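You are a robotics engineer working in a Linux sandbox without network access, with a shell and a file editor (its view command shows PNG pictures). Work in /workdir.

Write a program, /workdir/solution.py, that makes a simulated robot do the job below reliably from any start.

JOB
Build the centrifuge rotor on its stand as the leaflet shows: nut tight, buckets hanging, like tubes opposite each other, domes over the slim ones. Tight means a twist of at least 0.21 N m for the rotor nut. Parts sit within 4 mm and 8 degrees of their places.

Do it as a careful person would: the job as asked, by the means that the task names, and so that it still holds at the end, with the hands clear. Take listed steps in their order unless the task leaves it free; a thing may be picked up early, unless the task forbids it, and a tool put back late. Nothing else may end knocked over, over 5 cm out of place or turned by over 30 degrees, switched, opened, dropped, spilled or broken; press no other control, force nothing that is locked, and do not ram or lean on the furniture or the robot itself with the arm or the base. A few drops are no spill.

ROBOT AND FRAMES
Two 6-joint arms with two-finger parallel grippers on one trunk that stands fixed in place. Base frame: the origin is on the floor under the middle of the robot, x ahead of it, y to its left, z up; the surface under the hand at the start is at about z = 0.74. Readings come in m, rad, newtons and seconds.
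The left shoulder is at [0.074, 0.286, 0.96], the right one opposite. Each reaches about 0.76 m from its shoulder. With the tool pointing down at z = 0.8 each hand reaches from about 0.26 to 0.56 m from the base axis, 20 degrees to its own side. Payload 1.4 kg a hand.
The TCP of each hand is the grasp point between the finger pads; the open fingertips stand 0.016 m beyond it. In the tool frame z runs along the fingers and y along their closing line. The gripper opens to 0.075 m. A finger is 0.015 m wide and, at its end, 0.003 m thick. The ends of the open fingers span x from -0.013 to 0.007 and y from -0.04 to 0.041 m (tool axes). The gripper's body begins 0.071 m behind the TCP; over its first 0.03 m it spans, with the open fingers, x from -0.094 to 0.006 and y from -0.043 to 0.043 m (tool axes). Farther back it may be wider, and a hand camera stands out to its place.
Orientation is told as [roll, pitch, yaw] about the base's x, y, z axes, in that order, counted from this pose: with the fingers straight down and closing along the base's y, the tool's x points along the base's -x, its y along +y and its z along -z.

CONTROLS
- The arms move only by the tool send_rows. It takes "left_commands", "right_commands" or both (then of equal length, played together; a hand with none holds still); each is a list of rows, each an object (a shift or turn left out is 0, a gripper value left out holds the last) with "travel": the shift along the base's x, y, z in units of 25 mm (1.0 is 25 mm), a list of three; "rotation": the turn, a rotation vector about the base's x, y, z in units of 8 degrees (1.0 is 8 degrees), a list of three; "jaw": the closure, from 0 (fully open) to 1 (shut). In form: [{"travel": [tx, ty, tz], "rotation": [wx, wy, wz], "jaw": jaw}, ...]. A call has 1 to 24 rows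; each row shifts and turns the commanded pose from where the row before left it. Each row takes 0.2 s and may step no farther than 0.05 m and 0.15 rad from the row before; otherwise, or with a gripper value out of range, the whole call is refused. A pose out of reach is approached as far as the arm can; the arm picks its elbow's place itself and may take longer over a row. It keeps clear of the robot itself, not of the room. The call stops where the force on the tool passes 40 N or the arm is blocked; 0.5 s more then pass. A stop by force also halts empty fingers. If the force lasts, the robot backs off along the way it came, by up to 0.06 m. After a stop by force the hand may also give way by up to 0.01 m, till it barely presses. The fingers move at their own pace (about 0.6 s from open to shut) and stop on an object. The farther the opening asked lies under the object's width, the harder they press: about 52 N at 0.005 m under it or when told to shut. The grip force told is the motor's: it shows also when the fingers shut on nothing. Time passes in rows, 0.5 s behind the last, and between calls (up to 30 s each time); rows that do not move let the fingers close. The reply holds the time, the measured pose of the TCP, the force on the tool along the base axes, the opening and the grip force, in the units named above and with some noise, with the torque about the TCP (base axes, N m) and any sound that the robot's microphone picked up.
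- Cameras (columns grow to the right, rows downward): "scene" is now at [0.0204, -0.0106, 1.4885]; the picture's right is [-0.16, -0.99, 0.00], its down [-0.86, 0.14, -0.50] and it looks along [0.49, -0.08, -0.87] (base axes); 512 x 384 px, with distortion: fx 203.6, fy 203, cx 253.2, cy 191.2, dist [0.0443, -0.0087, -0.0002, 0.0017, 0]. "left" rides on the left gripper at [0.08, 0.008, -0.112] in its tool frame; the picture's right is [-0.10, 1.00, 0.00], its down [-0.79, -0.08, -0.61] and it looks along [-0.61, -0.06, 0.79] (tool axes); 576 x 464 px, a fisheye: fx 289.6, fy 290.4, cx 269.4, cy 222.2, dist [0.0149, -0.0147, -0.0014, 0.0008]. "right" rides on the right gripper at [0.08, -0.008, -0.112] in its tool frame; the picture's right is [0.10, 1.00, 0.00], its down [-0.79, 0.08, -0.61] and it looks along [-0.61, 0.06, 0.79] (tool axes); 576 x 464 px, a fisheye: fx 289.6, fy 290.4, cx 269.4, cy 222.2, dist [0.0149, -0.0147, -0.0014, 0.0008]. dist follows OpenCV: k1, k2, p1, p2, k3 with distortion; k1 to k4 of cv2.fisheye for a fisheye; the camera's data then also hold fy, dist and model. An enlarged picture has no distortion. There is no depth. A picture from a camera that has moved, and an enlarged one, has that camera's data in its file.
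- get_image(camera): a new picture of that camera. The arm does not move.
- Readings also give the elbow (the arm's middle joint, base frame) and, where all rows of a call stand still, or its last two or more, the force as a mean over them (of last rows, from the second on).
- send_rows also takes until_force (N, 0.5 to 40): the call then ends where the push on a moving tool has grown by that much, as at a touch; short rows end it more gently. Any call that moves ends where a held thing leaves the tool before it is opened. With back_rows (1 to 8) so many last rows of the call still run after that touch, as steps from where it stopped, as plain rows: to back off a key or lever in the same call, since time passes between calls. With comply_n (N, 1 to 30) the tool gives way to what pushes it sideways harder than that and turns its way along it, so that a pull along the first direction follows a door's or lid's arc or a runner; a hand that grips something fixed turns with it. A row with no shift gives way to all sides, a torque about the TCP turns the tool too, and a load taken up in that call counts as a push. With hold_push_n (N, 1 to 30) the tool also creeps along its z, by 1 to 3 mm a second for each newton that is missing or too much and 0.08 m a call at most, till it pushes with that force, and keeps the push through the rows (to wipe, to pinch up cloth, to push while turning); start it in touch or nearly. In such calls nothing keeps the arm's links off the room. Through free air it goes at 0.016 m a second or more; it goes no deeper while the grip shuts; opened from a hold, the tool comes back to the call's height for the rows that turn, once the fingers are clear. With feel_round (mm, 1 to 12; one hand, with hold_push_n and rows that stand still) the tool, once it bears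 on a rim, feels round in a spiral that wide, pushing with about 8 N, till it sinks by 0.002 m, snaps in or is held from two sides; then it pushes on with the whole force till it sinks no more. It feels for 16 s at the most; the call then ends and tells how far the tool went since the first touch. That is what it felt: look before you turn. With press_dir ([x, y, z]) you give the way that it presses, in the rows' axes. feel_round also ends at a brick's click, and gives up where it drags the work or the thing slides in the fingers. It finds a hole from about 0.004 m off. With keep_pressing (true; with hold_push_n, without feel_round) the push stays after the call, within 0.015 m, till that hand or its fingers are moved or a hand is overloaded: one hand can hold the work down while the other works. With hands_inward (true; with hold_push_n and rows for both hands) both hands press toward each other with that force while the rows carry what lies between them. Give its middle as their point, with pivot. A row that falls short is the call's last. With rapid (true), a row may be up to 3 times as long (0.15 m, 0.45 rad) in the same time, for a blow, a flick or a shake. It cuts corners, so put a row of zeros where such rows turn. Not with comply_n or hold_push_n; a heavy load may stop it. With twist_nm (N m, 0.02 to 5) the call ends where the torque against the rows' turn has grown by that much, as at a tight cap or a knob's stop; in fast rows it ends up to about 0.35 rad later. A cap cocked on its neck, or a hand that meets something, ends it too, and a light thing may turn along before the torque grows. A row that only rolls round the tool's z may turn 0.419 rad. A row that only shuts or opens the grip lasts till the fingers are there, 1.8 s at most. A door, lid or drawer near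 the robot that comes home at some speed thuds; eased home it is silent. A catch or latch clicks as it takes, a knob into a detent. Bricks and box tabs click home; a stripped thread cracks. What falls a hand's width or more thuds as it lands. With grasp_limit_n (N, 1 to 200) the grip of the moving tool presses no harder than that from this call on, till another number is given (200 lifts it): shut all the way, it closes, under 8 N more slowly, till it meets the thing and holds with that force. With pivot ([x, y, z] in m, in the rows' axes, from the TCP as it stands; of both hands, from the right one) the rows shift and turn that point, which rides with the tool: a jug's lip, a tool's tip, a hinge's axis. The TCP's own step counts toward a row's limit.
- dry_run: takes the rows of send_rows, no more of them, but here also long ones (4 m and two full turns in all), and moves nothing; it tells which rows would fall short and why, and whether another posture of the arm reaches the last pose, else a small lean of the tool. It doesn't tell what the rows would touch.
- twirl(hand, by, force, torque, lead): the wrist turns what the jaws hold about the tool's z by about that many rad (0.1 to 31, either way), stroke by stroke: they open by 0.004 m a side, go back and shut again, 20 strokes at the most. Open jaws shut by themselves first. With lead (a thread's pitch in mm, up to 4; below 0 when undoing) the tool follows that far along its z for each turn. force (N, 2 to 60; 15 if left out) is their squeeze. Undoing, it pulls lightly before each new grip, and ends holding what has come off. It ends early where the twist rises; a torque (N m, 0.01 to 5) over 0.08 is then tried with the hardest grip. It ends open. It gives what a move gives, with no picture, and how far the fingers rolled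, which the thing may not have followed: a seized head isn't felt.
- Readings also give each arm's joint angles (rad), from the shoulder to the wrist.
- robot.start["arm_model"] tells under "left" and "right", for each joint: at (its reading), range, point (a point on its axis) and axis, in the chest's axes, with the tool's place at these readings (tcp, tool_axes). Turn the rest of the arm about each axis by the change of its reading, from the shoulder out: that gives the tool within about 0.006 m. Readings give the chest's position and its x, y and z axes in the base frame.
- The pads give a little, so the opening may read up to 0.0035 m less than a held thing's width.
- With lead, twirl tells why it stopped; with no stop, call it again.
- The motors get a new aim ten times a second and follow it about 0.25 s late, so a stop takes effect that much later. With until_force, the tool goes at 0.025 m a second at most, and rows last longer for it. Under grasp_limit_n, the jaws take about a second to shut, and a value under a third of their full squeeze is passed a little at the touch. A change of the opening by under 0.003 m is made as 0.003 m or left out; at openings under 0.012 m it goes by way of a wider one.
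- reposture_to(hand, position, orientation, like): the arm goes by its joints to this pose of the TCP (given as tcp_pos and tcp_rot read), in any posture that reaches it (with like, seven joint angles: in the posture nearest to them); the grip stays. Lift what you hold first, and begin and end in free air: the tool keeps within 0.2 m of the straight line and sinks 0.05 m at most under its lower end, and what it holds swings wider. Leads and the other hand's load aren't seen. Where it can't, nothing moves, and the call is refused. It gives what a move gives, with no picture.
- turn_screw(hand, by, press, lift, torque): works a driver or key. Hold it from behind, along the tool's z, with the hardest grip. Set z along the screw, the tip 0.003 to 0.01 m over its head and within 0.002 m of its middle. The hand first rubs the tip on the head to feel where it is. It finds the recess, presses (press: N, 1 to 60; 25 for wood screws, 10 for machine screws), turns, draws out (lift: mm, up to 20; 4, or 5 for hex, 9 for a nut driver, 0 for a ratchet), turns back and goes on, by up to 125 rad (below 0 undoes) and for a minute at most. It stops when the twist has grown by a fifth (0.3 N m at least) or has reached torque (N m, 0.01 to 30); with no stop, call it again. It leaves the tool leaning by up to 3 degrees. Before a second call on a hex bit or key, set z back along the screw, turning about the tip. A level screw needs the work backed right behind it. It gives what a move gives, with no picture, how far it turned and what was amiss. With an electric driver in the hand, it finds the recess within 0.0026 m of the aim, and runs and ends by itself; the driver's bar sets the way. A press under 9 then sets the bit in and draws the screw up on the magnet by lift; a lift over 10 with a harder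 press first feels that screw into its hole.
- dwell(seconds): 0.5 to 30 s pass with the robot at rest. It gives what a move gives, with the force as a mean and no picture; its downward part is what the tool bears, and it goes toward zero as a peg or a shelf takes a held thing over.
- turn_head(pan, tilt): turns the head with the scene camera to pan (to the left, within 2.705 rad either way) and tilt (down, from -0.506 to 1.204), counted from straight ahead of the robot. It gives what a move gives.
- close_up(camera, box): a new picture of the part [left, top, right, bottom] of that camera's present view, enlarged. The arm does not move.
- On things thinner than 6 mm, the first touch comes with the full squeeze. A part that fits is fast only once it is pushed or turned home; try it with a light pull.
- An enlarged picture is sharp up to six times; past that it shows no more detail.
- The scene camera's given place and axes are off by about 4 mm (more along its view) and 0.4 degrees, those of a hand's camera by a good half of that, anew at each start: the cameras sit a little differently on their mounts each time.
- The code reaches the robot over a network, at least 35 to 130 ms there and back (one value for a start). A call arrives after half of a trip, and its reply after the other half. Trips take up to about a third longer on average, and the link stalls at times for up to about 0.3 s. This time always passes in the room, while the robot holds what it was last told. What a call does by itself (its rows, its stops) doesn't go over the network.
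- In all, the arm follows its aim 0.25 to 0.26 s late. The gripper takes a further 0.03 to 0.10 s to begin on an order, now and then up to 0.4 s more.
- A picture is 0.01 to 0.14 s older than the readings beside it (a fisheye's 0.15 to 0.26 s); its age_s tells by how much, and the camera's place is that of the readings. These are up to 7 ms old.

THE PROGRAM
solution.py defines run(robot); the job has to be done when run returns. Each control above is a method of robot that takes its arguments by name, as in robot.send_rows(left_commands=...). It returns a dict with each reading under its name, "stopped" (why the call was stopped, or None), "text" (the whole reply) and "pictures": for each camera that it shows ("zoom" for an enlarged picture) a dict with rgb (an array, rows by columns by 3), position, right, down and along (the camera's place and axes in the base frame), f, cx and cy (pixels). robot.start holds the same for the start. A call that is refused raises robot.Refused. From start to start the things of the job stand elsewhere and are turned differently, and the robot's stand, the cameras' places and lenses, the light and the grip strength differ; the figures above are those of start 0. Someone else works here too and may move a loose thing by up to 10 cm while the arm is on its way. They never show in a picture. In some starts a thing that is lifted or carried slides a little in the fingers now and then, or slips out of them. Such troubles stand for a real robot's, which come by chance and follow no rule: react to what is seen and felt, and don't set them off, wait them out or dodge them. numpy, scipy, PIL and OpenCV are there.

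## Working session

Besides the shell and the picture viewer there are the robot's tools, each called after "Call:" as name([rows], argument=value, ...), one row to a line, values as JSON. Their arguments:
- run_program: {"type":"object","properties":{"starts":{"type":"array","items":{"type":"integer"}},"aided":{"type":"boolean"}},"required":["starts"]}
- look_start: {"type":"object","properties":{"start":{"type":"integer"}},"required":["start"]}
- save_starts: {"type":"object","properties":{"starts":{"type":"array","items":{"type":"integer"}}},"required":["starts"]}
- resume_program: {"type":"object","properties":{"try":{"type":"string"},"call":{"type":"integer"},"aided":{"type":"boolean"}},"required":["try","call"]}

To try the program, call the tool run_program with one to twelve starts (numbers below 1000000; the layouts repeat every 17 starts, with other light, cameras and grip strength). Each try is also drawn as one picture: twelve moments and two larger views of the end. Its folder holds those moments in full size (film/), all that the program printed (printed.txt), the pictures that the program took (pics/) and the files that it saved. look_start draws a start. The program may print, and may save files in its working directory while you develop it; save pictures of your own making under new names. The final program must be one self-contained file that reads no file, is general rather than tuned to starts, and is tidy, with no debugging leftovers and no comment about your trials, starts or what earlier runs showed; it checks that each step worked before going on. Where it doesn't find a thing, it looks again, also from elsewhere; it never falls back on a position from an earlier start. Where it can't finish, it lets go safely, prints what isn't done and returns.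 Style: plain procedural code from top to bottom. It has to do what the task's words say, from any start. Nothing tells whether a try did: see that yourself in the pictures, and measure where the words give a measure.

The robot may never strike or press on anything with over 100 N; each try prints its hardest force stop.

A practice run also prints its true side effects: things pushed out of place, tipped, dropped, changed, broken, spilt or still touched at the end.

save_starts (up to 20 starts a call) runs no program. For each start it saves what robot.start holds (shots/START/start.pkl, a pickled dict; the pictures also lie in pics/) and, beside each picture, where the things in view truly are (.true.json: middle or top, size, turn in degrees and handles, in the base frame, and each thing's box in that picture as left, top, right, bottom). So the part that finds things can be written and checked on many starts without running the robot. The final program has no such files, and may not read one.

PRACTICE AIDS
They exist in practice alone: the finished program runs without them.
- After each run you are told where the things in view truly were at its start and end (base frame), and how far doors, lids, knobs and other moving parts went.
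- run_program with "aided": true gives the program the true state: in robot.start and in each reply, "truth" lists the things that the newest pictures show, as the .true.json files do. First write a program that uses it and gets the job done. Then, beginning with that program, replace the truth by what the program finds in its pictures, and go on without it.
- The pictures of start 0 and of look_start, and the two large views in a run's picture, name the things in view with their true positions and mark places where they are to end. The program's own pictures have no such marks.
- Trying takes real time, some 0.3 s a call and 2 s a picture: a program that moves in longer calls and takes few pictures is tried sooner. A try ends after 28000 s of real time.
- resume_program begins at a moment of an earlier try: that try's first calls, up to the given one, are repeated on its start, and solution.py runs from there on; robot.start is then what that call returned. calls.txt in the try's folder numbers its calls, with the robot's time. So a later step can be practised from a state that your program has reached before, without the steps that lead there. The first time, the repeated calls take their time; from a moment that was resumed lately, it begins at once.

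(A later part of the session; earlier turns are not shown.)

```bash
cd /workdir && cat src/d_motion.py src/e_plan.py src/f_steps.py src/z_run.py; cat tools/hook.py solution.py
```

```text
# ---------------------------------------------------------------- keeping clear

def columns(skip=()):
    """Everything that stands, as upright columns: x, y, radius, top."""
    found = list(world['rack'].values())
    for thing in world['things']:
        if not thing['hand'] and not any(thing is other for other in skip):
            found += [[*thing['pose'][:2, 3], radius, thing['pose'][2, 3] + top] for radius, _, top in thing['walls']]
            for low, high in thing['boxes']:
                middle = placed(thing['pose'], (low + high)[None] / 2)[0]
                found.append([*middle[:2], np.linalg.norm((high - low)[:2]) / 2, thing['pose'][2, 3] + high[2]])
    return np.array(found + [[0, 0, 9, TABLE]])


def hand_points(gap):
    """Points on the underside of the fingers (first array) and of the rest of the hand, in the tool frame."""
    half = gap / MM / 2
    fingers = [[x, sign * y, z] for z, far, thickness in FINGER for sign in (1, -1)
               for x, y in ((6, half), (6, half + thickness), (min(far - 3, 1.7 * far), half + thickness / 3))]
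    body = [[x, y, -68] for x in (-94, -44, 6) for y in (-50, 0, 50)] + [[x, 0, -115] for x in (30, 55)]
    camera = [[87 + x, y, -121 + z] for x, z in ((16, 0), (0, 16), (-16, 0), (0, -16)) for y in (-20, 0, 20)]
    return np.array(fingers) * MM, np.array(body + camera) * MM


def gaps(points, solids):
    """How far each point lies beside each column and above it."""
    beside = np.hypot(points[..., None, 0] - solids[:, 0], points[..., None, 1] - solids[:, 1]) - solids[:, 2]
    return beside, points[..., None, 2] - solids[:, 3]


def clearance(poses, gap, skip=()):
    """How far the hand stays from other things and the trunk at each pose. The fingers' height is known best."""
    solids = np.vstack([columns(skip), [0, 0, 0.16, 2]])
    least = []
    for points, trust in zip(hand_points(gap), (5, 1)):
        beside, above = gaps(placed(poses, points), solids)
        least.append(np.maximum(beside, trust * above).min((-1, -2)))
    return np.minimum(*least)


def held_by(side):
    return next((thing for thing in world['things'] if thing['hand'] == side and thing['kind'] != 'fingers'), None)


def lift_needed(side, poses):
    """How much higher each pose must be for the hand and its load to pass well over everything."""
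    points, load = np.vstack(hand_points(0.075)), held_by(side)
    if load:
        points = np.vstack([points, placed(load['pose'], np.r_[ring(load['radius'] / MM, 0, 12)[:, :3], [[0, 0, 0]]])])
    beside, above = gaps(placed(poses, points), columns())
    return np.where(beside < 0.03, 0.015 - above, 0).max((-1, -2)).clip(0)


# ---------------------------------------------------------------- moving

def command(side, steps, jaw=None, **options):
    """Sends twists as rows. Returns why the robot stopped, or None."""
    rows = [dict(travel=(step[:3] / 0.025).tolist(), rotation=(step[3:] / (8 * DEG)).tolist()) for step in steps]
    if jaw is not None:
        rows[0]['jaw'] = jaw
    for first in range(0, len(rows), 24):
        world['reply'] = world['robot'].send_rows(**{side + '_commands': rows[first:first + 24]}, **options)
        if world['reply']['stopped']:
            break
    return world['reply']['stopped']


def follow(side, poses, pace=0.03, jaw=None, **options):
    """Moves the tool through true poses in straight legs of at most pace metres a row."""
    readings = [reading_now(side)] + [reading_for(side, pose) for pose in poses]
    steps = []
    for start, goal in zip(readings, readings[1:]):
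        leg = twist_between(start, goal)
        count = int(max(np.linalg.norm(leg[:3]) / pace, np.linalg.norm(leg[3:]) / 0.14)) + 1
        steps += [leg / count] * count
    return command(side, steps, jaw, **options)


def miss(side, goal):
    """How far the tool is from a pose, counting a degree as 1.5 mm."""
    error = twist_between(tool_now(side), goal)
    return np.linalg.norm(np.r_[error[:3], error[3:] * 1.5 * MM / DEG])


def settle(side, goal, within=1 * MM, tries=4, pace=0.02):
    """Moves straight to a pose and works off what the soft joints leave over."""
    for _ in range(tries):
        if miss(side, goal) < within or follow(side, [goal], pace):
            break
    return miss(side, goal) < 3 * within


def travel(side, goal, jaw=None):
    """Goes up, over everything that is in the way, and to the goal or as far above it as clears its neighbours."""
    start = tool_now(side)
    leg = twist_between(start, goal)
    count = int(max(np.linalg.norm(leg[:2]) / 0.033, np.linalg.norm(leg[3:]) / 0.11)) + 2
    shares = np.linspace(0, 1, count + 1)
    poses = np.array([nudged(start, leg * share) for share in shares - 0.08 * np.sin(2 * np.pi * shares)])
    lifts = lift_needed(side, poses)
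    lifts = (lifts - 0.025 * abs(np.arange(count + 1)[:, None] - np.arange(count + 1))).max(1)
    path = [raised(pose, lift) for pose, lift in zip(poses, lifts)]
    if lifts[0] > 3 * MM and follow(side, path[:1]):
        return False
    return not follow(side, path[1:], 0.048, jaw)


def jaw_for(gap):
    return float(np.clip(1 - gap / 0.075, 0, 1))


def open_to(side, gap):
    command(side, [np.zeros(6)], jaw_for(gap))


def shut(side, force):
    command(side, [np.zeros(6)], 1.0, grasp_limit_n=force)


def park(side):
    pose = frame([0.26, 0.45 * SIGN[side], 1.02], tool_axes(0.15, 0))
    if miss(side, pose) > 0.04:
        travel(side, pose, jaw=0.0)


def take_turn(side):
    """Sends the other arm out of the way."""
    park('left' if side == 'right' else 'right')


# ---------------------------------------------------------------- choosing a grip

# Per part, in mm: width and height of the fingertips' grip, squeeze (N), height of its foot over its seat
# when it first meets its support, and when it is let go.
HANDLING = {
    'yoke': dict(width=42, height=19.5, force=200, entry=44, release=1),
    'nut': dict(width=31, height=4.5, force=30, entry=14, release=0),
    'bucket': dict(width=50, height=77.5, force=40, entry=74, release=1),
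    'yellow adapter': dict(width=42.8, height=81, force=30, entry=85, release=6),
    'blue adapter': dict(width=42.8, height=81, force=30, entry=85, release=6),
    'slim tube': dict(width=21.6, height=103, force=20, entry=91, release=2),
    'wide tube': dict(width=34.6, height=103, force=20, entry=91, release=2),
    'dome': dict(width=51, height=38, force=20, entry=37, release=0),
}
TILTS = np.arange(8, 62, 4) * DEG
HEADINGS = np.arange(-150, 151, 5) * DEG


def gap_for(kind):
    return (HANDLING[kind]['width'] + 15) * MM


def grip_pose(kind, foot, tilt, heading):
    """The fingers' pose round a part that stands upright on this foot point."""
    axes = tool_axes(tilt, heading)
    tip = foot + np.multiply.outer(HANDLING[kind]['height'] * MM + 5 * MM * np.sin(tilt), UP)
    return frame(tip - axes @ [1 * MM, 0, 16 * MM], axes)


def grip_scores(side, kind, foot, lift, skip=()):
    """For each tilt and heading: 1 where the hand has ample reach and room, from the grip up to the lift; 0 at the limit."""
    tilt, heading = (grid.ravel() for grid in np.meshgrid(TILTS, HEADINGS, indexing='ij'))
    poses = grip_pose(kind, foot, tilt, heading)
    offset = tool_now(side)[:3, :3] @ reading_now(side)[:3, :3].T
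    readings = frame(poses[:, :3, 3], offset.T @ poses[:, :3, :3])
    score = np.minimum(posture(side, readings)[2], posture(side, raised(readings, lift))[2]) / 0.3
    some = score > -0.3
    score[some] = np.minimum(score[some], clearance(poses[some], gap_for(kind), skip) / 0.015)
    outward = np.arctan2(foot[1] - 0.3 * SIGN[side], foot[0] - 0.06)
    return (np.minimum(score, 1) - 0.08 * (heading - outward) ** 2 - 0.25 * abs(tilt - 0.4)).reshape(len(TILTS), -1)


def seat_pose(seat):
    """Where a part belongs: upright, at an offset from a point on the axis of its support."""
    support = seat['support']
    yaw = yaw_of(support['pose']) + seat['turn']
    return frame(point_on(support, seat['over']) + turned(yaw) @ seat['offset'] * MM, turned(yaw))


def plan_grip(side, thing, seat):
    """The tilt and the headings for taking a thing and for setting it into its seat that leave the most room."""
    kind, foot, goal = thing['kind'], thing['pose'][:3, 3], seat_pose(seat)
    near = columns([thing])
    near = near[np.linalg.norm(near[:, :2] - foot[:2], axis=1) - near[:, 2] < thing['radius'] + 0.04]
    take = grip_scores(side, kind, foot, max(near[:, 3].max() + 0.015 - foot[2], 0.04), [thing])
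    put = grip_scores(side, kind, goal[:3, 3] + HANDLING[kind]['release'] * MM * UP, (HANDLING[kind]['entry'] + 15) * MM, [thing])
    turn = HEADINGS - HEADINGS[:, None]
    score = np.minimum(take[:, :, None], put[:, None]) + 0.2 * (take[:, :, None] + put[:, None]) - 9 * (abs(turn) > 2.8)
    if thing['period']:
        score -= 9 * (abs(wrapped(turn - yaw_of(goal) + yaw_of(thing['pose']), thing['period'])) > 2.6 * DEG)
    tilt, first, second = np.unravel_index(score.argmax(), score.shape)
    return dict(side=side, thing=thing, seat=seat, score=score.max(), tilt=TILTS[tilt], take=HEADINGS[first], put=HEADINGS[second])


# ---------------------------------------------------------------- finding the parts

# Where a hand goes to look over the table: x, y to its own side, z, tilt, heading to its own side.
LOOKOUTS = [(0.31, 0.28, 1.04, 0.25, 0), (0.33, 0.12, 1.02, 0.3, -0.5), (0.40, 0.27, 1.04, 0.6, 0),
            (0.28, 0.27, 0.99, 0.05, 0), (0.33, 0.44, 1.03, 0.3, -0.3), (0.40, 0.15, 1.03, 0.5, 0.4)]


class Unfinished(Exception):
    """The job cannot be taken further."""


def review(side):
    """One look at the table: drops the loose things that are not where they were, and adds those that are new."""
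    picture = look(side)
    for thing, edges in in_view(picture, world['things']):
        if not thing['hand'] and not thing['mounted'] and not seen(thing) and len(edges) > 0.4 * len(thing['edges']):
            forget(thing)
    discover(picture)
    camera = viewpoint(picture)[1]
    for thing in [thing for thing in world['things'] if seen(thing) and not thing['hand']]:
        if thing['kind'].endswith('tube') and not thing['mounted']:
            world['rack'][thing['slot'].start] = [*thing['pose'][:2, 3], 0.038, TABLE + 0.063]
        if thing['period'] and not thing['keyed'] and np.linalg.norm(point_on(thing, 70) - camera[:3, 3]) < 0.45:
            near = look(side, point_on(thing, 70), 0.07)
            if seen(thing):
                find_turn(near, thing)
                fit(near, [thing])


def ready(kind):
    return [thing for thing in of_kind(kind) if thing['keyed'] or not thing['period']]


def search(kinds, sides):
    """Looks from one place after another till all things of these kinds are known."""
    for x, y, z, tilt, heading in LOOKOUTS:
        for side in sides:
            if all(len(ready(kind)) == COUNTS[kind] for kind in kinds):
                return
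            take_turn(side)
            travel(side, frame([x, y * SIGN[side], z], tool_axes(tilt, heading * SIGN[side])), jaw=0.0)
            review(side)


# ---------------------------------------------------------------- taking a part and setting it in

def holds(side, kind):
    return -5 < opening(side) / MM - HANDLING[kind]['width'] < 2


def close_in(side, thing, tilt, heading, heights):
    """Brings the open fingers down round a thing, looking at it from each height (mm). False if it is not there."""
    def goal(height):
        pose = grip_pose(thing['kind'], point_on(thing, 1000 * thing['height']) - thing['height'] * UP, tilt, heading)
        return raised(pose, height * MM) @ np.linalg.inv(world['fingers'][side]['pose'])

    for height in heights:
        settle(side, goal(height), tries=1)
        look(side, point_on(thing, 600 * thing['height']), max(0.075, 1.1 * thing['radius']))
        if not seen(thing):
            return False
    return settle(side, goal(0))


def grasp(side, thing):
    """Shuts the fingers on a thing and tracks it in the hand from here on."""
    shut(side, HANDLING[thing['kind']]['force'])
    if not holds(side, thing['kind']):
        open_to(side, gap_for(thing['kind']))
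        return False
    set_pose(thing, np.linalg.inv(tool_now(side)) @ thing['pose'], (1.5, 1.5, 1.5, 2 * thing['keyed']), side)
    thing['mounted'] = False
    return True


def back_off(side, height=0.04):
    follow(side, [raised(tool_now(side), height)], 0.02)


def take(plan):
    side, thing = plan['side'], plan['thing']
    kind = thing['kind']
    depth = thing['height'] / MM - HANDLING[kind]['height']
    take_turn(side)
    travel(side, raised(grip_pose(kind, thing['pose'][:3, 3], plan['tilt'], plan['take']), (depth + 45) * MM), jaw_for(gap_for(kind)))
    review(side)
    if not any(thing is other for other in world['things']):
        return False
    if close_in(side, thing, plan['tilt'], plan['take'], (depth + 12, 2)) and grasp(side, thing):
        return True
    back_off(side, (depth + 40) * MM)
    forget(thing)
    return False


def carry_pose(plan, height):
    """The tool's pose that has the held part upright and this high (mm) over its seat."""
    thing, goal = plan['thing'], seat_pose(plan['seat'])
    back = np.linalg.inv(thing['pose'])
    yaw = plan['put'] - np.arctan2(-back[0, 1], back[1, 1])
    if thing['period']:
        yaw -= wrapped(yaw - yaw_of(goal), thing['period'])
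    return frame(goal[:3, 3] + height * MM * UP, turned(yaw)) @ back


def look_at_joint(plan):
    """Looks at the held part and its support together."""
    side, thing, support = plan['side'], plan['thing'], plan['seat']['support']
    doubt(thing, (0.7, 0.7, 1, thing['keyed']))
    top, mouth = point_on(thing, 1000 * thing['height']), seat_pose(plan['seat'])[:3, 3] + (HANDLING[thing['kind']]['entry'] - 30) * MM * UP
    look(side, (top + mouth) / 2, max(np.linalg.norm(top - mouth) / 2 + 0.025, 0.075, 1.15 * thing['radius']))
    return seen(thing) and seen(support)


def line_up(plan):
    """Brings the held part to just over the mouth of its seat."""
    side, entry = plan['side'], HANDLING[plan['thing']['kind']]['entry']
    for height in (entry + 15, entry + 7, entry + 4, entry + 4):
        settle(side, carry_pose(plan, height), tries=2)
        if look_at_joint(plan) and height < entry + 10 and miss(side, carry_pose(plan, height)) < 1.8 * MM:
            return True
    return False


def lower(plan, heights):
    """Lowers the held part through these heights (mm) over its seat. False if something holds it up."""
    side = plan['side']
    for height in heights:
        goal = carry_pose(plan, height)
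        if follow(side, [goal], 0.008) or tool_now(side)[2, 3] - goal[2, 3] > 4 * MM:
            return False
    return True


def let_go(side, thing):
    pose = tool_now(side) @ thing['pose']
    open_to(side, gap_for(thing['kind']))
    set_pose(thing, pose, (2, 3, 2, 2 * thing['keyed']))


def off_seat(thing, seat):
    """How far a part is from its seat: sideways and upward (mm), and its lean (degrees)."""
    error = (thing['pose'][:3, 3] - seat_pose(seat)[:3, 3]) / MM
    return np.linalg.norm(error[:2]), error[2], np.arccos(min(thing['pose'][2, 2], 1)) / DEG


def set_in(plan):
    side, thing, seat = plan['side'], plan['thing'], plan['seat']
    entry, release = (HANDLING[thing['kind']][key] for key in ('entry', 'release'))
    travel(side, carry_pose(plan, entry + 15))
    for _ in range(3):
        if not holds(side, thing['kind']):
            raise Unfinished('lost')
        if line_up(plan) and lower(plan, np.r_[entry + 1, np.linspace(entry - 8, release, entry // 16)]):
            break
    else:
        raise Unfinished('jam')
    look_at_joint(plan)
    let_go(side, thing)
    set_pose(thing, frame(seat_pose(seat)[:3, 3], turned(yaw_of(thing['pose']))), (1.5, 3, 1.5, 2 * thing['keyed']))
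    thing['mounted'] = True
    back_off(side)
    look(side, point_on(thing, 800 * thing['height']), max(0.09, 1.15 * thing['radius']))
    print(thing['kind'], 'off', np.round(off_seat(thing, seat), 1))


def seat(kind, support, over, offset, turn=0):
    return dict(kind=kind, support=support, over=over, offset=np.array(offset, float), turn=turn)


def filled(place):
    return any(np.linalg.norm(thing['pose'][:3, 3] - seat_pose(place)[:3, 3]) < 0.03 for thing in of_kind(place['kind'], True))


def distance_from(side, pose):
    return np.hypot(pose[0, 3] - 0.06, pose[1, 3] - 0.3 * SIGN[side])


def best_plan(seats):
    """Far seats and far parts come first, so that the hand need not pass over the near ones."""
    plans = []
    for place in seats:
        for thing in ready(place['kind']):
            if not thing['mounted']:
                side = min(SIGN, key=lambda side: distance_from(side, thing['pose']))
                plans.append(plan_grip(side, thing, place))
    return max(plans, default=None, key=lambda plan: min(plan['score'], 0.8) + 0.1 * plan['score'] + 3 * distance_from(plan['side'], seat_pose(plan['seat'])) + distance_from(plan['side'], plan['thing']['pose']))


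def fill(seats, sides):
    for _ in range(len(seats) + 6):
        empty = [place for place in seats if not filled(place)]
        if not empty:
            return
        search({place['kind'] for place in empty}, sides)
        plan = best_plan(empty)
        if plan and take(plan):
            set_in(plan)
    raise Unfinished('parts')


# ---------------------------------------------------------------- the job

def begin(robot):
    start = robot.start
    world.update(robot=robot, reply=start, lens=start['pictures'], things=[], rack={},
                 errors=np.zeros(2 * ARM_SIZE), cov=block_diag(*map(arm_covariance, SIGN)))
    world['looked from'] = {side: reading_now(side) for side in SIGN}
    world['mount'] = {side: np.linalg.inv(reading_now(side)) @ camera_pose(start['pictures'][side]) for side in SIGN}
    world['fingers'] = {side: add_thing('fingers', np.eye(4), (2, 2, 0.2, 0.2), side) for side in SIGN}


def survey():
    search([kind for kind in COUNTS if kind not in ('stand', 'yoke', 'bucket')], ['right'])
    search(['stand', 'yoke', 'bucket'], ['left'])


def mount_yoke():
    stand, = of_kind('stand')
    fill([seat('yoke', stand, 85, [0, 0, 0])], ['left', 'right'])
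    stand['mounted'] = True


def hang_buckets():
    yoke, = of_kind('yoke')
    fill([seat('bucket', yoke, 12, [75, 0, -68], k * np.pi / 2) for k in range(4)], ['left', 'right'])


def insert_adapters():
    yoke, = of_kind('yoke')
    buckets = sorted(of_kind('bucket'), key=lambda bucket: np.arctan2(*(bucket['pose'][:2, 3] - yoke['pose'][:2, 3])))
    farthest = np.argmax([distance_from('right', bucket['pose']) for bucket in buckets])
    kinds = ['blue adapter', 'yellow adapter']
    fill([seat(kinds[(k - farthest) % 2], bucket, 88, [0, 0, -85]) for k, bucket in enumerate(buckets)], ['right', 'left'])


def insert_tubes():
    fill([seat(kind, adapter, 95, [0, 0, -91]) for kind, colour in (('wide tube', 'blue'), ('slim tube', 'yellow'))
          for adapter in of_kind(colour + ' adapter')], ['right', 'left'])


def put_on_domes():
    buckets = [min(of_kind('bucket'), key=lambda bucket: np.linalg.norm(bucket['pose'][:3, 3] - adapter['pose'][:3, 3]))
               for adapter in of_kind('yellow adapter')]
    fill([seat('dome', bucket, 88, [0, 0, 0]) for bucket in buckets], ['right', 'left'])
"""dev wrapper: logs, overlays, checkpoints"""
from dev import *
import os
D=dict(n=0,looks=0,truth=None,verbose=True)
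class Spy:
    def __init__(s,robot): s.r=robot; s.start=robot.start; s.Refused=robot.Refused
    def __getattr__(s,name):
        f=getattr(s.r,name)
        def g(**k):
            r=f(**k); D['n']+=1
            if r.get('truth') is not None and r.get('pictures'): D['truth']=r['truth']
            if name=='send_rows':
                h='left' if 'left_commands' in k else 'right'; rows=k[h+'_commands']; M.world['reply']=r
                tr=np.sum([q['travel'] for q in rows],0)*25; ro=np.sum([q['rotation'] for q in rows],0)*8
                log('  c%d t%.0f %s n%d d%s r%s -> %s F%s T%s w%.1f %s %s'%(D['n'],r['t'],h[0],len(rows),f1(tr),f1(ro),f1(M.tool_now(h)[:3,3]*1e3),f1(r[h+'_contact_force']),f2(r[h+'_torque']),r[h+'_grip_width']*1e3,r['stopped'] or '',' '.join(l for l in r['text'].split('\n') if 'sound' in l.lower() or 'hear' in l.lower())))
            return r
        return g
def f1(v): return '['+' '.join('%.1f'%x for x in v)+']'
def f2(v): return '['+' '.join('%.2f'%x for x in v)+']'
def log(s):
    with open('log.txt','a') as f: f.write(s+'\n')
def truth_of(t):
    P=M.point_on(t,500*t['height']); c=[q for q in D['truth'] or [] if NAMES.get(q['name'])==t['kind']]
    if not c: return None
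    return min(c,key=lambda q:np.linalg.norm(np.array(q['centre'])-P))
def state(t):
    q=truth_of(t); s='%s%d:%s'%(t['kind'][:2],t['slot'].start//6-9,'-' if t['match'] is None else int(t['match']*100))
    return s,q
def install(robot,resume=None):
    spy=Spy(robot)
    if resume:
        M.world.update(pickle.load(open(resume,'rb'))); M.world['robot']=spy; D['n']=M.world['calls']
    else: M.begin(spy)
    look=M.look
    def spied(side,*a,**k):
        t0=time.time(); T0=M.tool_now(side); pic=look(side,*a,**k); T=M.viewpoint(pic)[0]
        vis=[t for t in M.world['things'] if t['match'] is not None and t['hand'] in(None,side)]
        log('L%d %s f%d corr%s %s'%(D['n'],side[0],pic['f'],f1(M.twist_between(T0,T)*np.r_[[1e3]*3,[57.3]*3]),' '.join(state(t)[0] for t in vis)))
        h=M.held_by(side)
        if h:
            q=truth_of(h); P=T@h['pose']
            log('     held %s at %s lean%s yaw%.1f inhand%s %s'%(h['kind'],f1(M.point_on(h,500*h['height'])*1e3),f1(P[:2,2]*57.3),np.degrees(M.yaw_of(P)),f1(np.r_[M.placed(h['pose'],np.array([[0,0,h['height']]]))[0]*1e3,np.degrees(np.arctan2(-h['pose'][0,2],-h['pose'][2,2])),h['pose'][1,2]*57.3]),q and (q['centre'],q['yaw'],q['tilt'])))
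        os.makedirs('ov',exist_ok=True); cv2.imwrite('ov/%04d.jpg'%D['n'],overlay(pic),[1,88])
        return pic
    M.look=spied
    for name in ('take','set_in'):
        def wrap(f,name):
            def g(plan):
                checkpoint(); log('== %s %s %s score%.2f tilt%d take%d put%d'%(name,plan['side'],plan['thing']['kind'],plan['score'],plan['tilt']*57.3,plan['take']*57.3,plan['put']*57.3))
                M.world['plan']=plan; r=f(plan); log('== %s -> %s'%(name,r))
                if name=='set_in': compare([plan['thing'],plan['seat']['support']])
                return r
            return g
        setattr(M,name,wrap(getattr(M,name),name))
def checkpoint():
    os.makedirs('ck',exist_ok=True); M.world['calls']=D['n']
    pickle.dump({k:v for k,v in M.world.items() if k!='robot'},open('ck/%d.pkl'%D['n'],'wb'))
def compare(things=None):
    for t in things or M.world['things'][2:]:
        q=truth_of(t); P=M.point_on(t,500*t['height'])
        log('   %-14s est %s lean%s yaw %.1f | %s'%(t['kind'],f1(P*1e3),f1(t['pose'][:2,2]*57.3),np.degrees(M.yaw_of(t['pose'])),q and (q['centre'],q['yaw'],q['tilt'],q['foot_top_z'])))
import sys; sys.path.insert(0,'/workdir/tools')
from hook import *
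def run(robot):
    install(robot)
    M.survey(); compare(); checkpoint()
    M.mount_yoke(); checkpoint()
```

```bash
cd /workdir && cat tools/dev.py; cat runs/009_start0/log.txt; ls runs/009_start0 runs/009_start0/ov; ls runs
```

```text
import sys; sys.path.insert(0,'/workdir')
import numpy as np, cv2, pickle, time
import main as M
np.set_printoptions(precision=2,suppress=True,linewidth=200)
NAMES={'rotor stand':'stand','rotor yoke':'yoke','rotor nut':'nut','rotor bucket':'bucket','yellow tube adapter':'yellow adapter','blue tube adapter':'blue adapter','slim spin tube':'slim tube','wide spin tube':'wide tube','aerosol dome':'dome'}
class Fake:
    def __init__(s,start): s.start=start
def truth_things(lists):
    seen={}
    for L in lists:
        for t in L or []:
            if t['name'] in NAMES: seen[(t['name'],tuple(t['centre']))]=t
    return [(NAMES[t['name']],M.frame([t['centre'][0],t['centre'][1],t['foot_top_z'][0]],M.turned(np.radians(t['yaw'])))) for t in seen.values()]
def overlay(pic,sc=1.0,things=None,mask=True):
    im=np.clip((pic['rgb'][:,:,::-1]/255.)**0.75*255,0,255).astype(np.uint8)
    im=cv2.resize(im,None,fx=sc,fy=sc,interpolation=cv2.INTER_CUBIC)
    if mask:
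        cs,_=cv2.findContours(cv2.resize((pic['free']>0.5).astype(np.uint8),None,fx=sc,fy=sc,interpolation=cv2.INTER_NEAREST),cv2.RETR_LIST,cv2.CHAIN_APPROX_SIMPLE); cv2.drawContours(im,cs,-1,(120,60,60),1)
    for t,e in M.in_view(pic,things or M.world['things']):
        u,n,_,_=M.linearised(pic,t,e); o,f=M.edge_offsets(pic,u,n,1.5)
        for q,ok in zip(u,f&(abs(o)<1.5)):
            cv2.circle(im,tuple(np.round(((q+.5)*sc-.5)*16).astype(int)),14,(0,255,0) if ok else (255,0,255),-1,cv2.LINE_AA,4)
        if t['match'] is not None: cv2.putText(im,'%d'%(t['match']*100),tuple((u.mean(0)*sc).astype(int)),0,0.45,(0,255,255),1)
    return im
def grid(ims,cols):
    h=max(i.shape[0] for i in ims);w=max(i.shape[1] for i in ims);G=np.zeros((-(-len(ims)//cols)*h,cols*w,3),np.uint8)
    for k,i in enumerate(ims): G[k//cols*h:k//cols*h+i.shape[0],k%cols*w:k%cols*w+i.shape[1]]=i
    return G
  c1 t3 l n14 d[-11.1 410.5 47.6] r[0.1 -8.2 0.2] -> [258.4 450.9 1018.8] F[-0.4 -1.2 -0.4] T[0.00 0.02 0.01] w75.0  
  c2 t5 r n5 d[27.1 -103.1 21.0] r[-0.3 -14.3 -0.1] -> [311.4 -280.0 1038.5] F[0.8 0.6 -0.8] T[-0.01 0.04 -0.01] w75.0  
L3 r f289 corr[-0.1 0.1 0.4 0.0 0.0 -0.0] fi1:95
  c4 t10 r n6 d[19.2 161.1 -17.6] r[1.0 -4.0 28.7] -> [326.6 -120.6 1020.2] F[-2.0 -1.7 -0.8] T[0.03 0.01 0.01] w75.0  
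L5 r f289 corr[2.9 -1.6 -0.7 -0.9 -0.2 2.3] fi1:93 st2:80 bl3:93 ye5:98 ye6:83 do7:67 wi10:82 wi11:86 sl12:84
L6 r f1664 corr[0.4 1.4 -1.1 -0.2 0.1 0.7] st2:76
  c7 t16 r n12 d[-65.9 -333.9 1.4] r[-3.1 8.8 -31.1] -> [260.3 -447.2 1020.8] F[-0.4 0.4 -0.6] T[-0.01 -0.02 -0.01] w75.0  
  c8 t18 l n7 d[51.4 -170.9 21.2] r[-0.2 -5.8 -0.2] -> [310.2 280.0 1041.6] F[-2.0 0.7 -1.6] T[-0.01 -0.01 -0.05] w75.0  
L9 l f289 corr[-2.9 7.4 3.8 2.3 -0.2 -2.1] fi0:95 st2:77 bl3:83 ye5:100 ye6:100 do7:79 wi10:70 wi11:74 sl12:68 sl13:53
  c10 t21 l n7 d[21.6 -166.4 -24.4] r[-3.0 -2.2 -26.5] -> [329.5 122.0 1021.0] F[-1.3 1.8 -1.0] T[0.02 0.01 0.01] w75.0  
L11 l f289 corr[2.1 -0.8 -0.9 0.4 -0.3 -0.4] fi0:87 st2:75 bl3:87 bl4:89 ye5:92 ye6:79 do7:74 do8:72 nu9:67 wi11:80 yo14:70 bu15:93
  c12 t24 l n7 d[71.9 147.0 19.7] r[-4.4 -16.6 27.9] -> [399.4 264.5 1036.0] F[-0.9 -0.4 -0.4] T[-0.01 0.00 -0.03] w75.0  
L13 l f289 corr[-2.3 -2.2 -0.6 -0.4 0.1 -0.0] fi0:95 st2:71 bl3:97 wi11:81 sl12:61 yo14:81 bu15:85 bu16:95
L14 l f1405 corr[0.2 -0.3 0.2 -0.1 0.0 -0.0] bu15:58 bu16:94 bu18:59
  c15 t27 l n6 d[-118.1 6.6 -47.0] r[-0.2 31.6 0.9] -> [283.5 271.0 991.7] F[-0.9 -0.2 -0.8] T[0.03 -0.08 -0.01] w75.0  
L16 l f289 corr[0.8 0.7 -0.5 -0.1 0.2 -0.1] fi0:87 st2:74 bl3:85 ye5:100 do7:77 wi10:68 wi11:76 sl12:70 sl13:57 yo14:71 bu15:74 bu16:87 bu17:85 bu18:67
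  c17 t30 l n7 d[47.1 171.3 39.1] r[-1.1 -14.9 -17.1] -> [329.6 440.5 1031.5] F[-0.9 -1.9 0.2] T[0.04 0.01 0.06] w75.0  
L18 l f289 corr[1.2 4.4 1.0 0.4 0.1 0.1] fi0:95 st2:72 bl3:86 ye5:71 ye6:67 do7:77 wi10:64 wi11:70 sl12:60 sl13:32 yo14:68 bu15:52 bu16:91 bu17:96 bu18:91
  c19 t33 l n11 d[70.4 -289.9 -2.6] r[0.3 -9.5 39.4] -> [399.6 150.3 1028.7] F[-0.7 0.8 -0.6] T[-0.01 -0.01 -0.03] w75.0  
L20 l f289 corr[1.1 -0.3 -0.6 -0.1 0.1 0.1] fi0:83 st2:70 wi11:89 yo14:75 bu15:75 bu16:90 bu17:81 bu18:80
L21 l f1444 corr[0.1 -0.6 -0.0 -0.1 0.0 -0.0] bu15:54 bu18:34
   stand          est [488.3 -24.8 804.5] lean[0.1 0.0] yaw 15.4 | ([0.485, -0.025, 0.804], -75.0, 0, [0.74, 0.869])
   blue adapter   est [454.2 -165.7 787.6] lean[0.0 0.0] yaw 0.0 | ([0.452, -0.164, 0.787], -77.0, 0, [0.74, 0.835])
   blue adapter   est [359.4 -451.7 787.5] lean[0.0 0.0] yaw 0.0 | ([0.359, -0.448, 0.787], -124.0, 0, [0.74, 0.835])
   yellow adapter est [425.8 -284.9 787.3] lean[0.0 0.0] yaw 0.0 | ([0.424, -0.282, 0.787], -92.0, 0, [0.74, 0.835])
   yellow adapter est [459.0 -358.3 787.4] lean[0.0 0.1] yaw 0.0 | ([0.457, -0.355, 0.787], -83.0, 0, [0.74, 0.835])
   dome           est [344.9 -125.9 769.9] lean[0.1 -0.0] yaw 0.0 | ([0.344, -0.126, 0.77], -54.0, 0, [0.74, 0.8])
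   dome           est [309.5 -281.7 770.2] lean[0.0 0.0] yaw 0.0 | ([0.308, -0.282, 0.77], -98.0, 0, [0.74, 0.8])
   nut            est [300.9 -374.0 749.1] lean[-0.0 -0.0] yaw -0.0 | None
   wide tube      est [573.0 -313.4 803.0] lean[0.3 -0.0] yaw 0.0 | ([0.569, -0.31, 0.803], -90.0, 0, [0.744, 0.862])
   wide tube      est [572.9 -195.8 803.4] lean[0.4 -0.1] yaw 0.0 | ([0.57, -0.194, 0.803], -90.0, 0, [0.744, 0.862])
   slim tube      est [573.2 -254.5 803.4] lean[-0.0 -0.2] yaw 0.0 | ([0.57, -0.252, 0.803], -90.0, 0, [0.744, 0.862])
   yoke           est [392.9 238.9 754.9] lean[-0.0 0.0] yaw 64.9 | ([0.391, 0.235, 0.755], -115.0, 0, [0.74, 0.77])
   bucket         est [580.1 186.6 784.1] lean[-0.0 0.0] yaw 158.3 | ([0.575, 0.184, 0.784], -85.0, 0, [0.74, 0.828])
   bucket         est [634.0 274.6 784.0] lean[0.0 0.0] yaw 0.0 | ([0.628, 0.271, 0.784], -71.0, 0, [0.74, 0.828])
   bucket         est [666.6 368.4 784.0] lean[0.0 0.0] yaw -0.0 | ([0.66, 0.364, 0.784], -120.0, 0, [0.74, 0.828])
   bucket         est [603.8 105.6 784.0] lean[-0.0 0.0] yaw 0.0 | ([0.598, 0.105, 0.784], -92.0, 0, [0.74, 0.828])
== take left yoke score1.35 tilt28 take10 put-40
  c22 t36 l n6 d[-16.2 85.5 -195.8] r[0.2 -0.6 -12.6] -> [388.5 236.5 836.6] F[-0.2 -0.7 0.4] T[0.00 0.06 0.01] w57.0  
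L23 l f289 corr[-0.3 -1.0 -1.5 -0.2 0.0 -0.1] st2:82 yo14:83 bu15:60 bu16:80 bu17:57 bu18:61
L24 l f1495 corr[-0.4 -0.4 -0.5 -0.1 0.1 0.1] bu15:63 bu16:85 bu17:82
L25 l f1590 corr[-0.3 -0.1 -0.3 -0.0 -0.0 0.1] bu16:93 bu17:83
L26 l f1157 corr[-0.5 -0.1 -0.3 -0.0 -0.0 0.1] bu18:61
  c27 t40 l n2 d[-5.6 3.5 -35.3] r[-0.3 0.3 -0.4] -> [382.5 240.0 796.9] F[0.8 -0.3 0.2] T[0.00 0.02 0.01] w57.0  
L28 l f334 corr[0.0 0.3 0.1 -0.1 -0.2 0.0] st2:94 yo14:85 bu15:77 bu16:83 bu17:76 bu18:76
  c29 t41 l n1 d[0.0 -1.8 -18.4] r[0.1 0.4 -0.1] -> [379.5 239.4 776.4] F[-2.3 1.1 0.5] T[-0.03 -0.01 -0.01] w57.0  
L30 l f331 corr[0.6 1.3 -0.1 -0.2 0.0 0.1] yo14:79 bu15:100 bu16:90 bu18:58
  c31 t43 l n1 d[3.2 -2.7 0.8] r[-0.1 -0.4 -0.1] -> [382.7 237.9 776.4] F[-1.7 0.6 0.7] T[-0.01 0.00 -0.03] w57.0  
  c32 t44 l n1 d[0.0 0.0 0.0] r[0.0 0.0 0.0] -> [382.6 238.0 776.5] F[-0.1 1.4 -0.1] T[-0.09 -0.05 -0.02] w40.8  
== take -> True
== set_in left yoke score1.35 tilt28 take10 put-40
  c33 t45 l n1 d[0.2 0.0 15.0] r[-0.0 -0.0 -0.0] -> [373.7 241.2 781.2] F[0.0 0.5 -6.1] T[0.00 -0.09 -0.01] w40.8  
  c34 t48 l n12 d[106.5 -260.3 140.7] r[-1.3 -3.2 -49.8] -> [471.2 18.4 901.1] F[-6.5 9.3 -5.3] T[0.12 0.04 -0.01] w40.8  
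  c35 t49 l n3 d[10.5 -36.1 20.4] r[-6.0 -6.3 -1.8] -> [477.5 1.5 907.4] F[-4.6 8.9 -4.3] T[0.22 0.11 0.01] w40.8  
  c36 t50 l n2 d[4.0 -19.2 14.0] r[-5.1 -2.2 -0.8] -> [489.1 -23.8 912.3] F[-4.1 7.1 -3.7] T[0.29 0.08 0.01] w40.8  
L37 l f310 corr[3.3 -0.0 -3.0 1.0 0.3 0.3] st2:20 bl3:72 ye5:92 ye6:93 do7:50 wi10:81 sl12:92 yo14:80 bu18:79
     held yoke at [498.0 -29.0 887.7] lean[1.6 -2.4] yaw16.2 inhand[-5.1 -1.0 9.9 31.5 -0.0] ([0.497, -0.03, 0.888], -164.0, 3)
  c38 t52 l n1 d[-11.0 5.3 2.9] r[-2.3 -1.7 -0.8] -> [485.6 -22.7 915.9] F[3.7 2.2 -2.9] T[0.21 0.11 0.04] w40.8  
  c39 t52 l n1 d[-4.6 4.8 -4.5] r[0.7 0.8 -0.3] -> [480.4 -19.4 914.0] F[-4.8 7.7 -4.4] T[0.16 0.03 0.09] w40.8  
L40 l f315 corr[-0.0 -0.9 1.1 -0.1 -0.0 0.1] st2:17 bl3:68 ye5:92 ye6:92 do7:74 wi10:74 sl12:75 yo14:81 bu18:75
     held yoke at [487.2 -26.8 893.9] lean[-0.6 1.0] yaw15.3 inhand[-5.0 -1.1 9.8 31.5 0.0] ([0.486, -0.028, 0.894], -165.0, 1)
  c41 t54 l n1 d[0.7 1.8 -6.0] r[0.9 0.6 0.1] -> [480.1 -19.5 914.3] F[-6.2 10.4 -5.3] T[0.15 0.05 0.03] w40.8  
  c42 t55 l n1 d[1.0 1.6 -5.8] r[0.8 0.3 0.1] -> [481.7 -18.3 914.1] F[-6.1 8.4 -3.1] T[0.11 0.01 0.07] w40.8  
L43 l f316 corr[0.6 -0.4 1.1 -0.1 -0.1 0.0] st2:24 bl3:65 ye5:92 ye6:92 do7:74 wi10:77 sl12:80 yo14:81 bu18:70
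     held yoke at [488.4 -25.5 894.2] lean[-0.4 0.5] yaw15.1 inhand[-5.0 -1.0 9.8 31.5 0.0] ([0.488, -0.026, 0.894], -165.0, 1)
  c44 t56 l n1 d[-0.7 0.5 -6.3] r[0.5 0.4 0.3] -> [482.9 -17.8 914.7] F[-1.3 6.2 -1.3] T[0.13 0.06 0.02] w40.8  
  c45 t57 l n1 d[-2.0 -0.2 -6.2] r[0.2 0.6 -0.1] -> [485.5 -19.8 914.2] F[-0.5 5.0 -0.6] T[0.12 0.04 0.01] w40.8  
L46 l f311 corr[0.7 -0.4 0.7 -0.0 -0.0 0.0] st2:22 bl3:73 ye5:91 ye6:88 do7:72 wi10:73 wi11:93 sl12:76 yo14:82 bu18:74
     held yoke at [492.8 -26.8 894.4] lean[-1.4 0.8] yaw15.4 inhand[-5.0 -1.1 9.7 31.6 -0.0] ([0.492, -0.028, 0.894], -165.0, 2)
  c47 t58 l n1 d[-4.7 1.8 4.6] r[0.8 1.4 -0.0] -> [479.8 -15.6 915.5] F[-3.6 8.4 -1.0] T[0.11 -0.06 0.05] w40.8  
  c48 t59 l n1 d[1.3 -2.3 4.2] r[-0.7 -0.7 -0.0] -> [481.1 -16.7 915.9] F[-0.5 5.4 -1.5] T[0.19 0.06 0.03] w40.8  
L49 l f319 corr[0.2 -0.1 -0.2 0.0 -0.0 -0.0] st2:21 bl3:67 ye5:91 ye6:94 do7:69 wi10:76 sl12:84 yo14:81 bu18:75
     held yoke at [487.4 -23.3 894.9] lean[0.4 -0.5] yaw15.5 inhand[-5.0 -1.1 9.7 31.6 -0.0] ([0.486, -0.024, 0.894], -164.0, 1)
  c50 t60 l n1 d[-0.0 -1.3 -4.0] r[-0.5 -0.4 -0.1] -> [484.6 -19.3 914.6] F[0.2 5.4 -0.3] T[0.15 0.03 0.11] w40.8  
  c51 t61 l n1 d[-3.6 1.3 -3.2] r[0.4 0.6 -0.2] -> [484.1 -19.7 913.9] F[-0.8 6.2 -0.5] T[0.10 -0.03 0.07] w40.8  
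L52 l f312 corr[0.6 -0.5 0.7 -0.0 -0.1 0.1] st2:18 bl3:68 ye5:92 ye6:90 do7:77 wi10:73 wi11:87 sl12:85 yo14:82 bu18:70
     held yoke at [491.4 -26.8 893.8] lean[-1.0 0.8] yaw15.7 inhand[-5.0 -1.1 9.8 31.6 -0.0] ([0.49, -0.028, 0.894], -164.0, 1)
  c53 t63 l n1 d[-3.6 1.7 -5.8] r[0.8 1.0 -0.3] -> [480.6 -18.0 910.5] F[-3.5 8.3 -1.6] T[0.08 -0.08 0.05] w40.8  
  c54 t63 l n1 d[0.3 0.0 -1.9] r[0.3 0.2 -0.2] -> [479.2 -16.4 910.4] F[-5.6 9.9 -1.8] T[0.07 -0.06 0.09] w40.8  
L55 l f317 corr[0.3 -0.2 0.6 -0.1 -0.0 -0.0] st2:17 bl3:70 ye5:91 ye6:92 do7:73 wi10:73 sl12:91 yo14:82 bu18:76
     held yoke at [485.7 -22.9 889.8] lean[0.0 -0.1] yaw15.4 inhand[-5.1 -1.1 9.7 31.6 -0.0] ([0.485, -0.024, 0.89], -165.0, 0)
  c56 t65 l n1 d[1.8 -1.9 -1.8] r[-0.2 -0.1 -0.0] -> [481.5 -18.1 910.4] F[-2.8 7.6 -1.5] T[0.09 0.01 0.05] w40.8  
  c57 t66 l n1 d[-0.6 0.1 -1.9] r[-0.0 0.2 -0.0] -> [481.4 -17.9 908.7] F[-0.6 7.2 0.5] T[0.10 0.00 0.01] w40.8  
L58 l f313 corr[0.1 -0.7 0.2 0.0 0.0 -0.0] st2:17 bl3:70 ye5:93 ye6:92 do7:72 wi10:76 sl12:92 yo14:82 bu18:68
     held yoke at [488.0 -24.6 888.0] lean[-0.1 0.1] yaw15.4 inhand[-5.0 -1.1 9.8 31.6 -0.0] ([0.487, -0.026, 0.888], -164.0, 0)
  c59 t67 l n1 d[-0.4 -0.1 10.9] r[0.1 0.1 -0.1] -> [472.8 -11.4 908.8] F[-5.9 10.8 -3.0] T[0.11 0.07 0.03] w40.8  
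  c60 t68 l n1 d[8.2 -6.4 11.3] r[-1.9 -2.4 -0.1] -> [477.0 -15.7 910.5] F[2.6 4.6 -1.4] T[0.25 0.10 0.02] w40.8  
L61 l f321 corr[0.6 -1.1 -0.7 -0.1 -0.1 -0.1] st2:26 bl3:80 ye5:86 ye6:92 do7:68 wi10:77 sl12:81 yo14:83 bu18:72
     held yoke at [482.3 -22.0 888.5] lean[1.6 -1.1] yaw15.0 inhand[-5.1 -1.1 9.8 31.6 -0.0] ([0.482, -0.024, 0.888], -165.0, 2)
  c62 t69 l n1 d[4.5 -2.3 2.3] r[-1.3 -1.8 0.3] -> [486.2 -23.1 908.9] F[2.6 3.3 -2.9] T[0.26 0.08 0.06] w40.8  
  c63 t70 l n1 d[-5.3 5.0 2.4] r[0.8 1.0 0.3] -> [482.3 -20.1 909.3] F[2.0 5.1 -2.0] T[0.19 0.04 0.04] w40.8  
L64 l f311 corr[0.5 -0.6 -0.2 -0.0 0.1 0.0] st2:20 bl3:72 ye5:93 ye6:89 do7:76 wi10:82 sl12:92 yo14:81 bu18:73
     held yoke at [489.1 -27.3 888.5] lean[-0.3 0.4] yaw15.5 inhand[-5.0 -1.1 9.8 31.6 -0.0] ([0.488, -0.028, 0.888], -164.0, 1)
  c65 t72 l n1 d[-1.5 2.3 -0.6] r[0.4 0.3 -0.1] -> [479.7 -17.9 908.5] F[-2.8 8.0 -3.1] T[0.08 -0.03 0.09] w40.8  
  c66 t72 l n1 d[1.3 -0.1 0.1] r[-0.2 -0.3 0.0] -> [479.1 -16.4 909.1] F[2.0 5.0 -2.7] T[0.21 0.10 0.10] w40.8  
L67 l f317 corr[-0.4 -0.5 0.1 -0.0 -0.0 0.0] st2:19 bl3:77 ye5:91 ye6:93 do7:69 wi10:73 sl12:94 yo14:82 bu18:73
     held yoke at [485.1 -23.1 888.3] lean[0.5 -0.4] yaw15.2 inhand[-5.0 -1.0 9.8 31.6 -0.0] ([0.484, -0.024, 0.888], -165.0, 1)
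  c68 t74 l n1 d[2.1 -1.6 -0.4] r[-0.4 -0.6 0.2] -> [479.5 -16.6 908.6] F[-0.6 6.0 -3.0] T[0.20 0.02 0.07] w40.8  
  c69 t74 l n1 d[1.4 -1.4 0.1] r[-0.2 -0.3 -0.1] -> [480.0 -17.5 908.3] F[-1.0 6.0 -2.8] T[0.22 0.06 0.07] w40.8  
L70 l f314 corr[0.3 -0.2 0.7 0.0 0.0 0.0] st2:13 bl3:76 ye5:89 ye6:93 do7:72 wi10:76 sl12:92 yo14:84 bu18:71
     held yoke at [486.6 -24.3 887.9] lean[0.0 -0.1] yaw15.4 inhand[-5.0 -1.1 9.8 31.6 -0.0] ([0.485, -0.025, 0.888], -164.0, 0)
runs/009_start0:
calls.txt
ck
film
film.png
log.txt
ov
pics
printed.txt
solution.py

runs/009_start0/ov:
0003.jpg
0005.jpg
0006.jpg
0009.jpg
0011.jpg
0013.jpg
0014.jpg
0016.jpg
0018.jpg
0020.jpg
0021.jpg
0023.jpg
0024.jpg
0025.jpg
0026.jpg
0028.jpg
0030.jpg
0037.jpg
0040.jpg
0043.jpg
0046.jpg
0049.jpg
0052.jpg
0055.jpg
0058.jpg
0061.jpg
0064.jpg
0067.jpg
0070.jpg
002_start1
003_start0
004_start0
005_start2
006_start0
007_start0
008_start15
008_start2
008_start9
009_start0
```

View /workdir/start0/pics/000_scene.png

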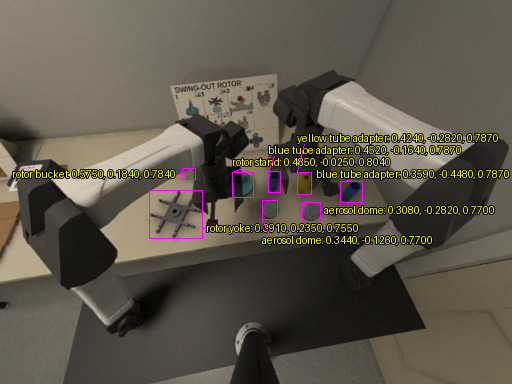

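```bash
cd /workdir && cat tools/mont.py; python tools/mont.py view/a.png 3 1.0 runs/009_start0/ov/00{03,05,14,21,24,25}.jpg
```

```text
import sys,cv2,numpy as np
# usage: mont.py out cols scale files...
out=sys.argv[1]; cols=int(sys.argv[2]); sc=float(sys.argv[3]); fs=sys.argv[4:]
ims=[]
for f in fs:
    im=cv2.imread(f); im=cv2.resize(im,None,fx=sc,fy=sc,interpolation=cv2.INTER_CUBIC if sc>1 else cv2.INTER_AREA)
    cv2.putText(im,f.split('/')[-1][:-4],(3,14),cv2.FONT_HERSHEY_SIMPLEX,0.5,(0,255,255),1)
    ims.append(im)
h=max(i.shape[0] for i in ims); w=max(i.shape[1] for i in ims)
rows=(len(ims)+cols-1)//cols
M=np.zeros((rows*h,cols*w,3),np.uint8)
for k,i in enumerate(ims): M[k//cols*h:k//cols*h+i.shape[0],k%cols*w:k%cols*w+i.shape[1]]=i
cv2.imwrite(out,M)
```

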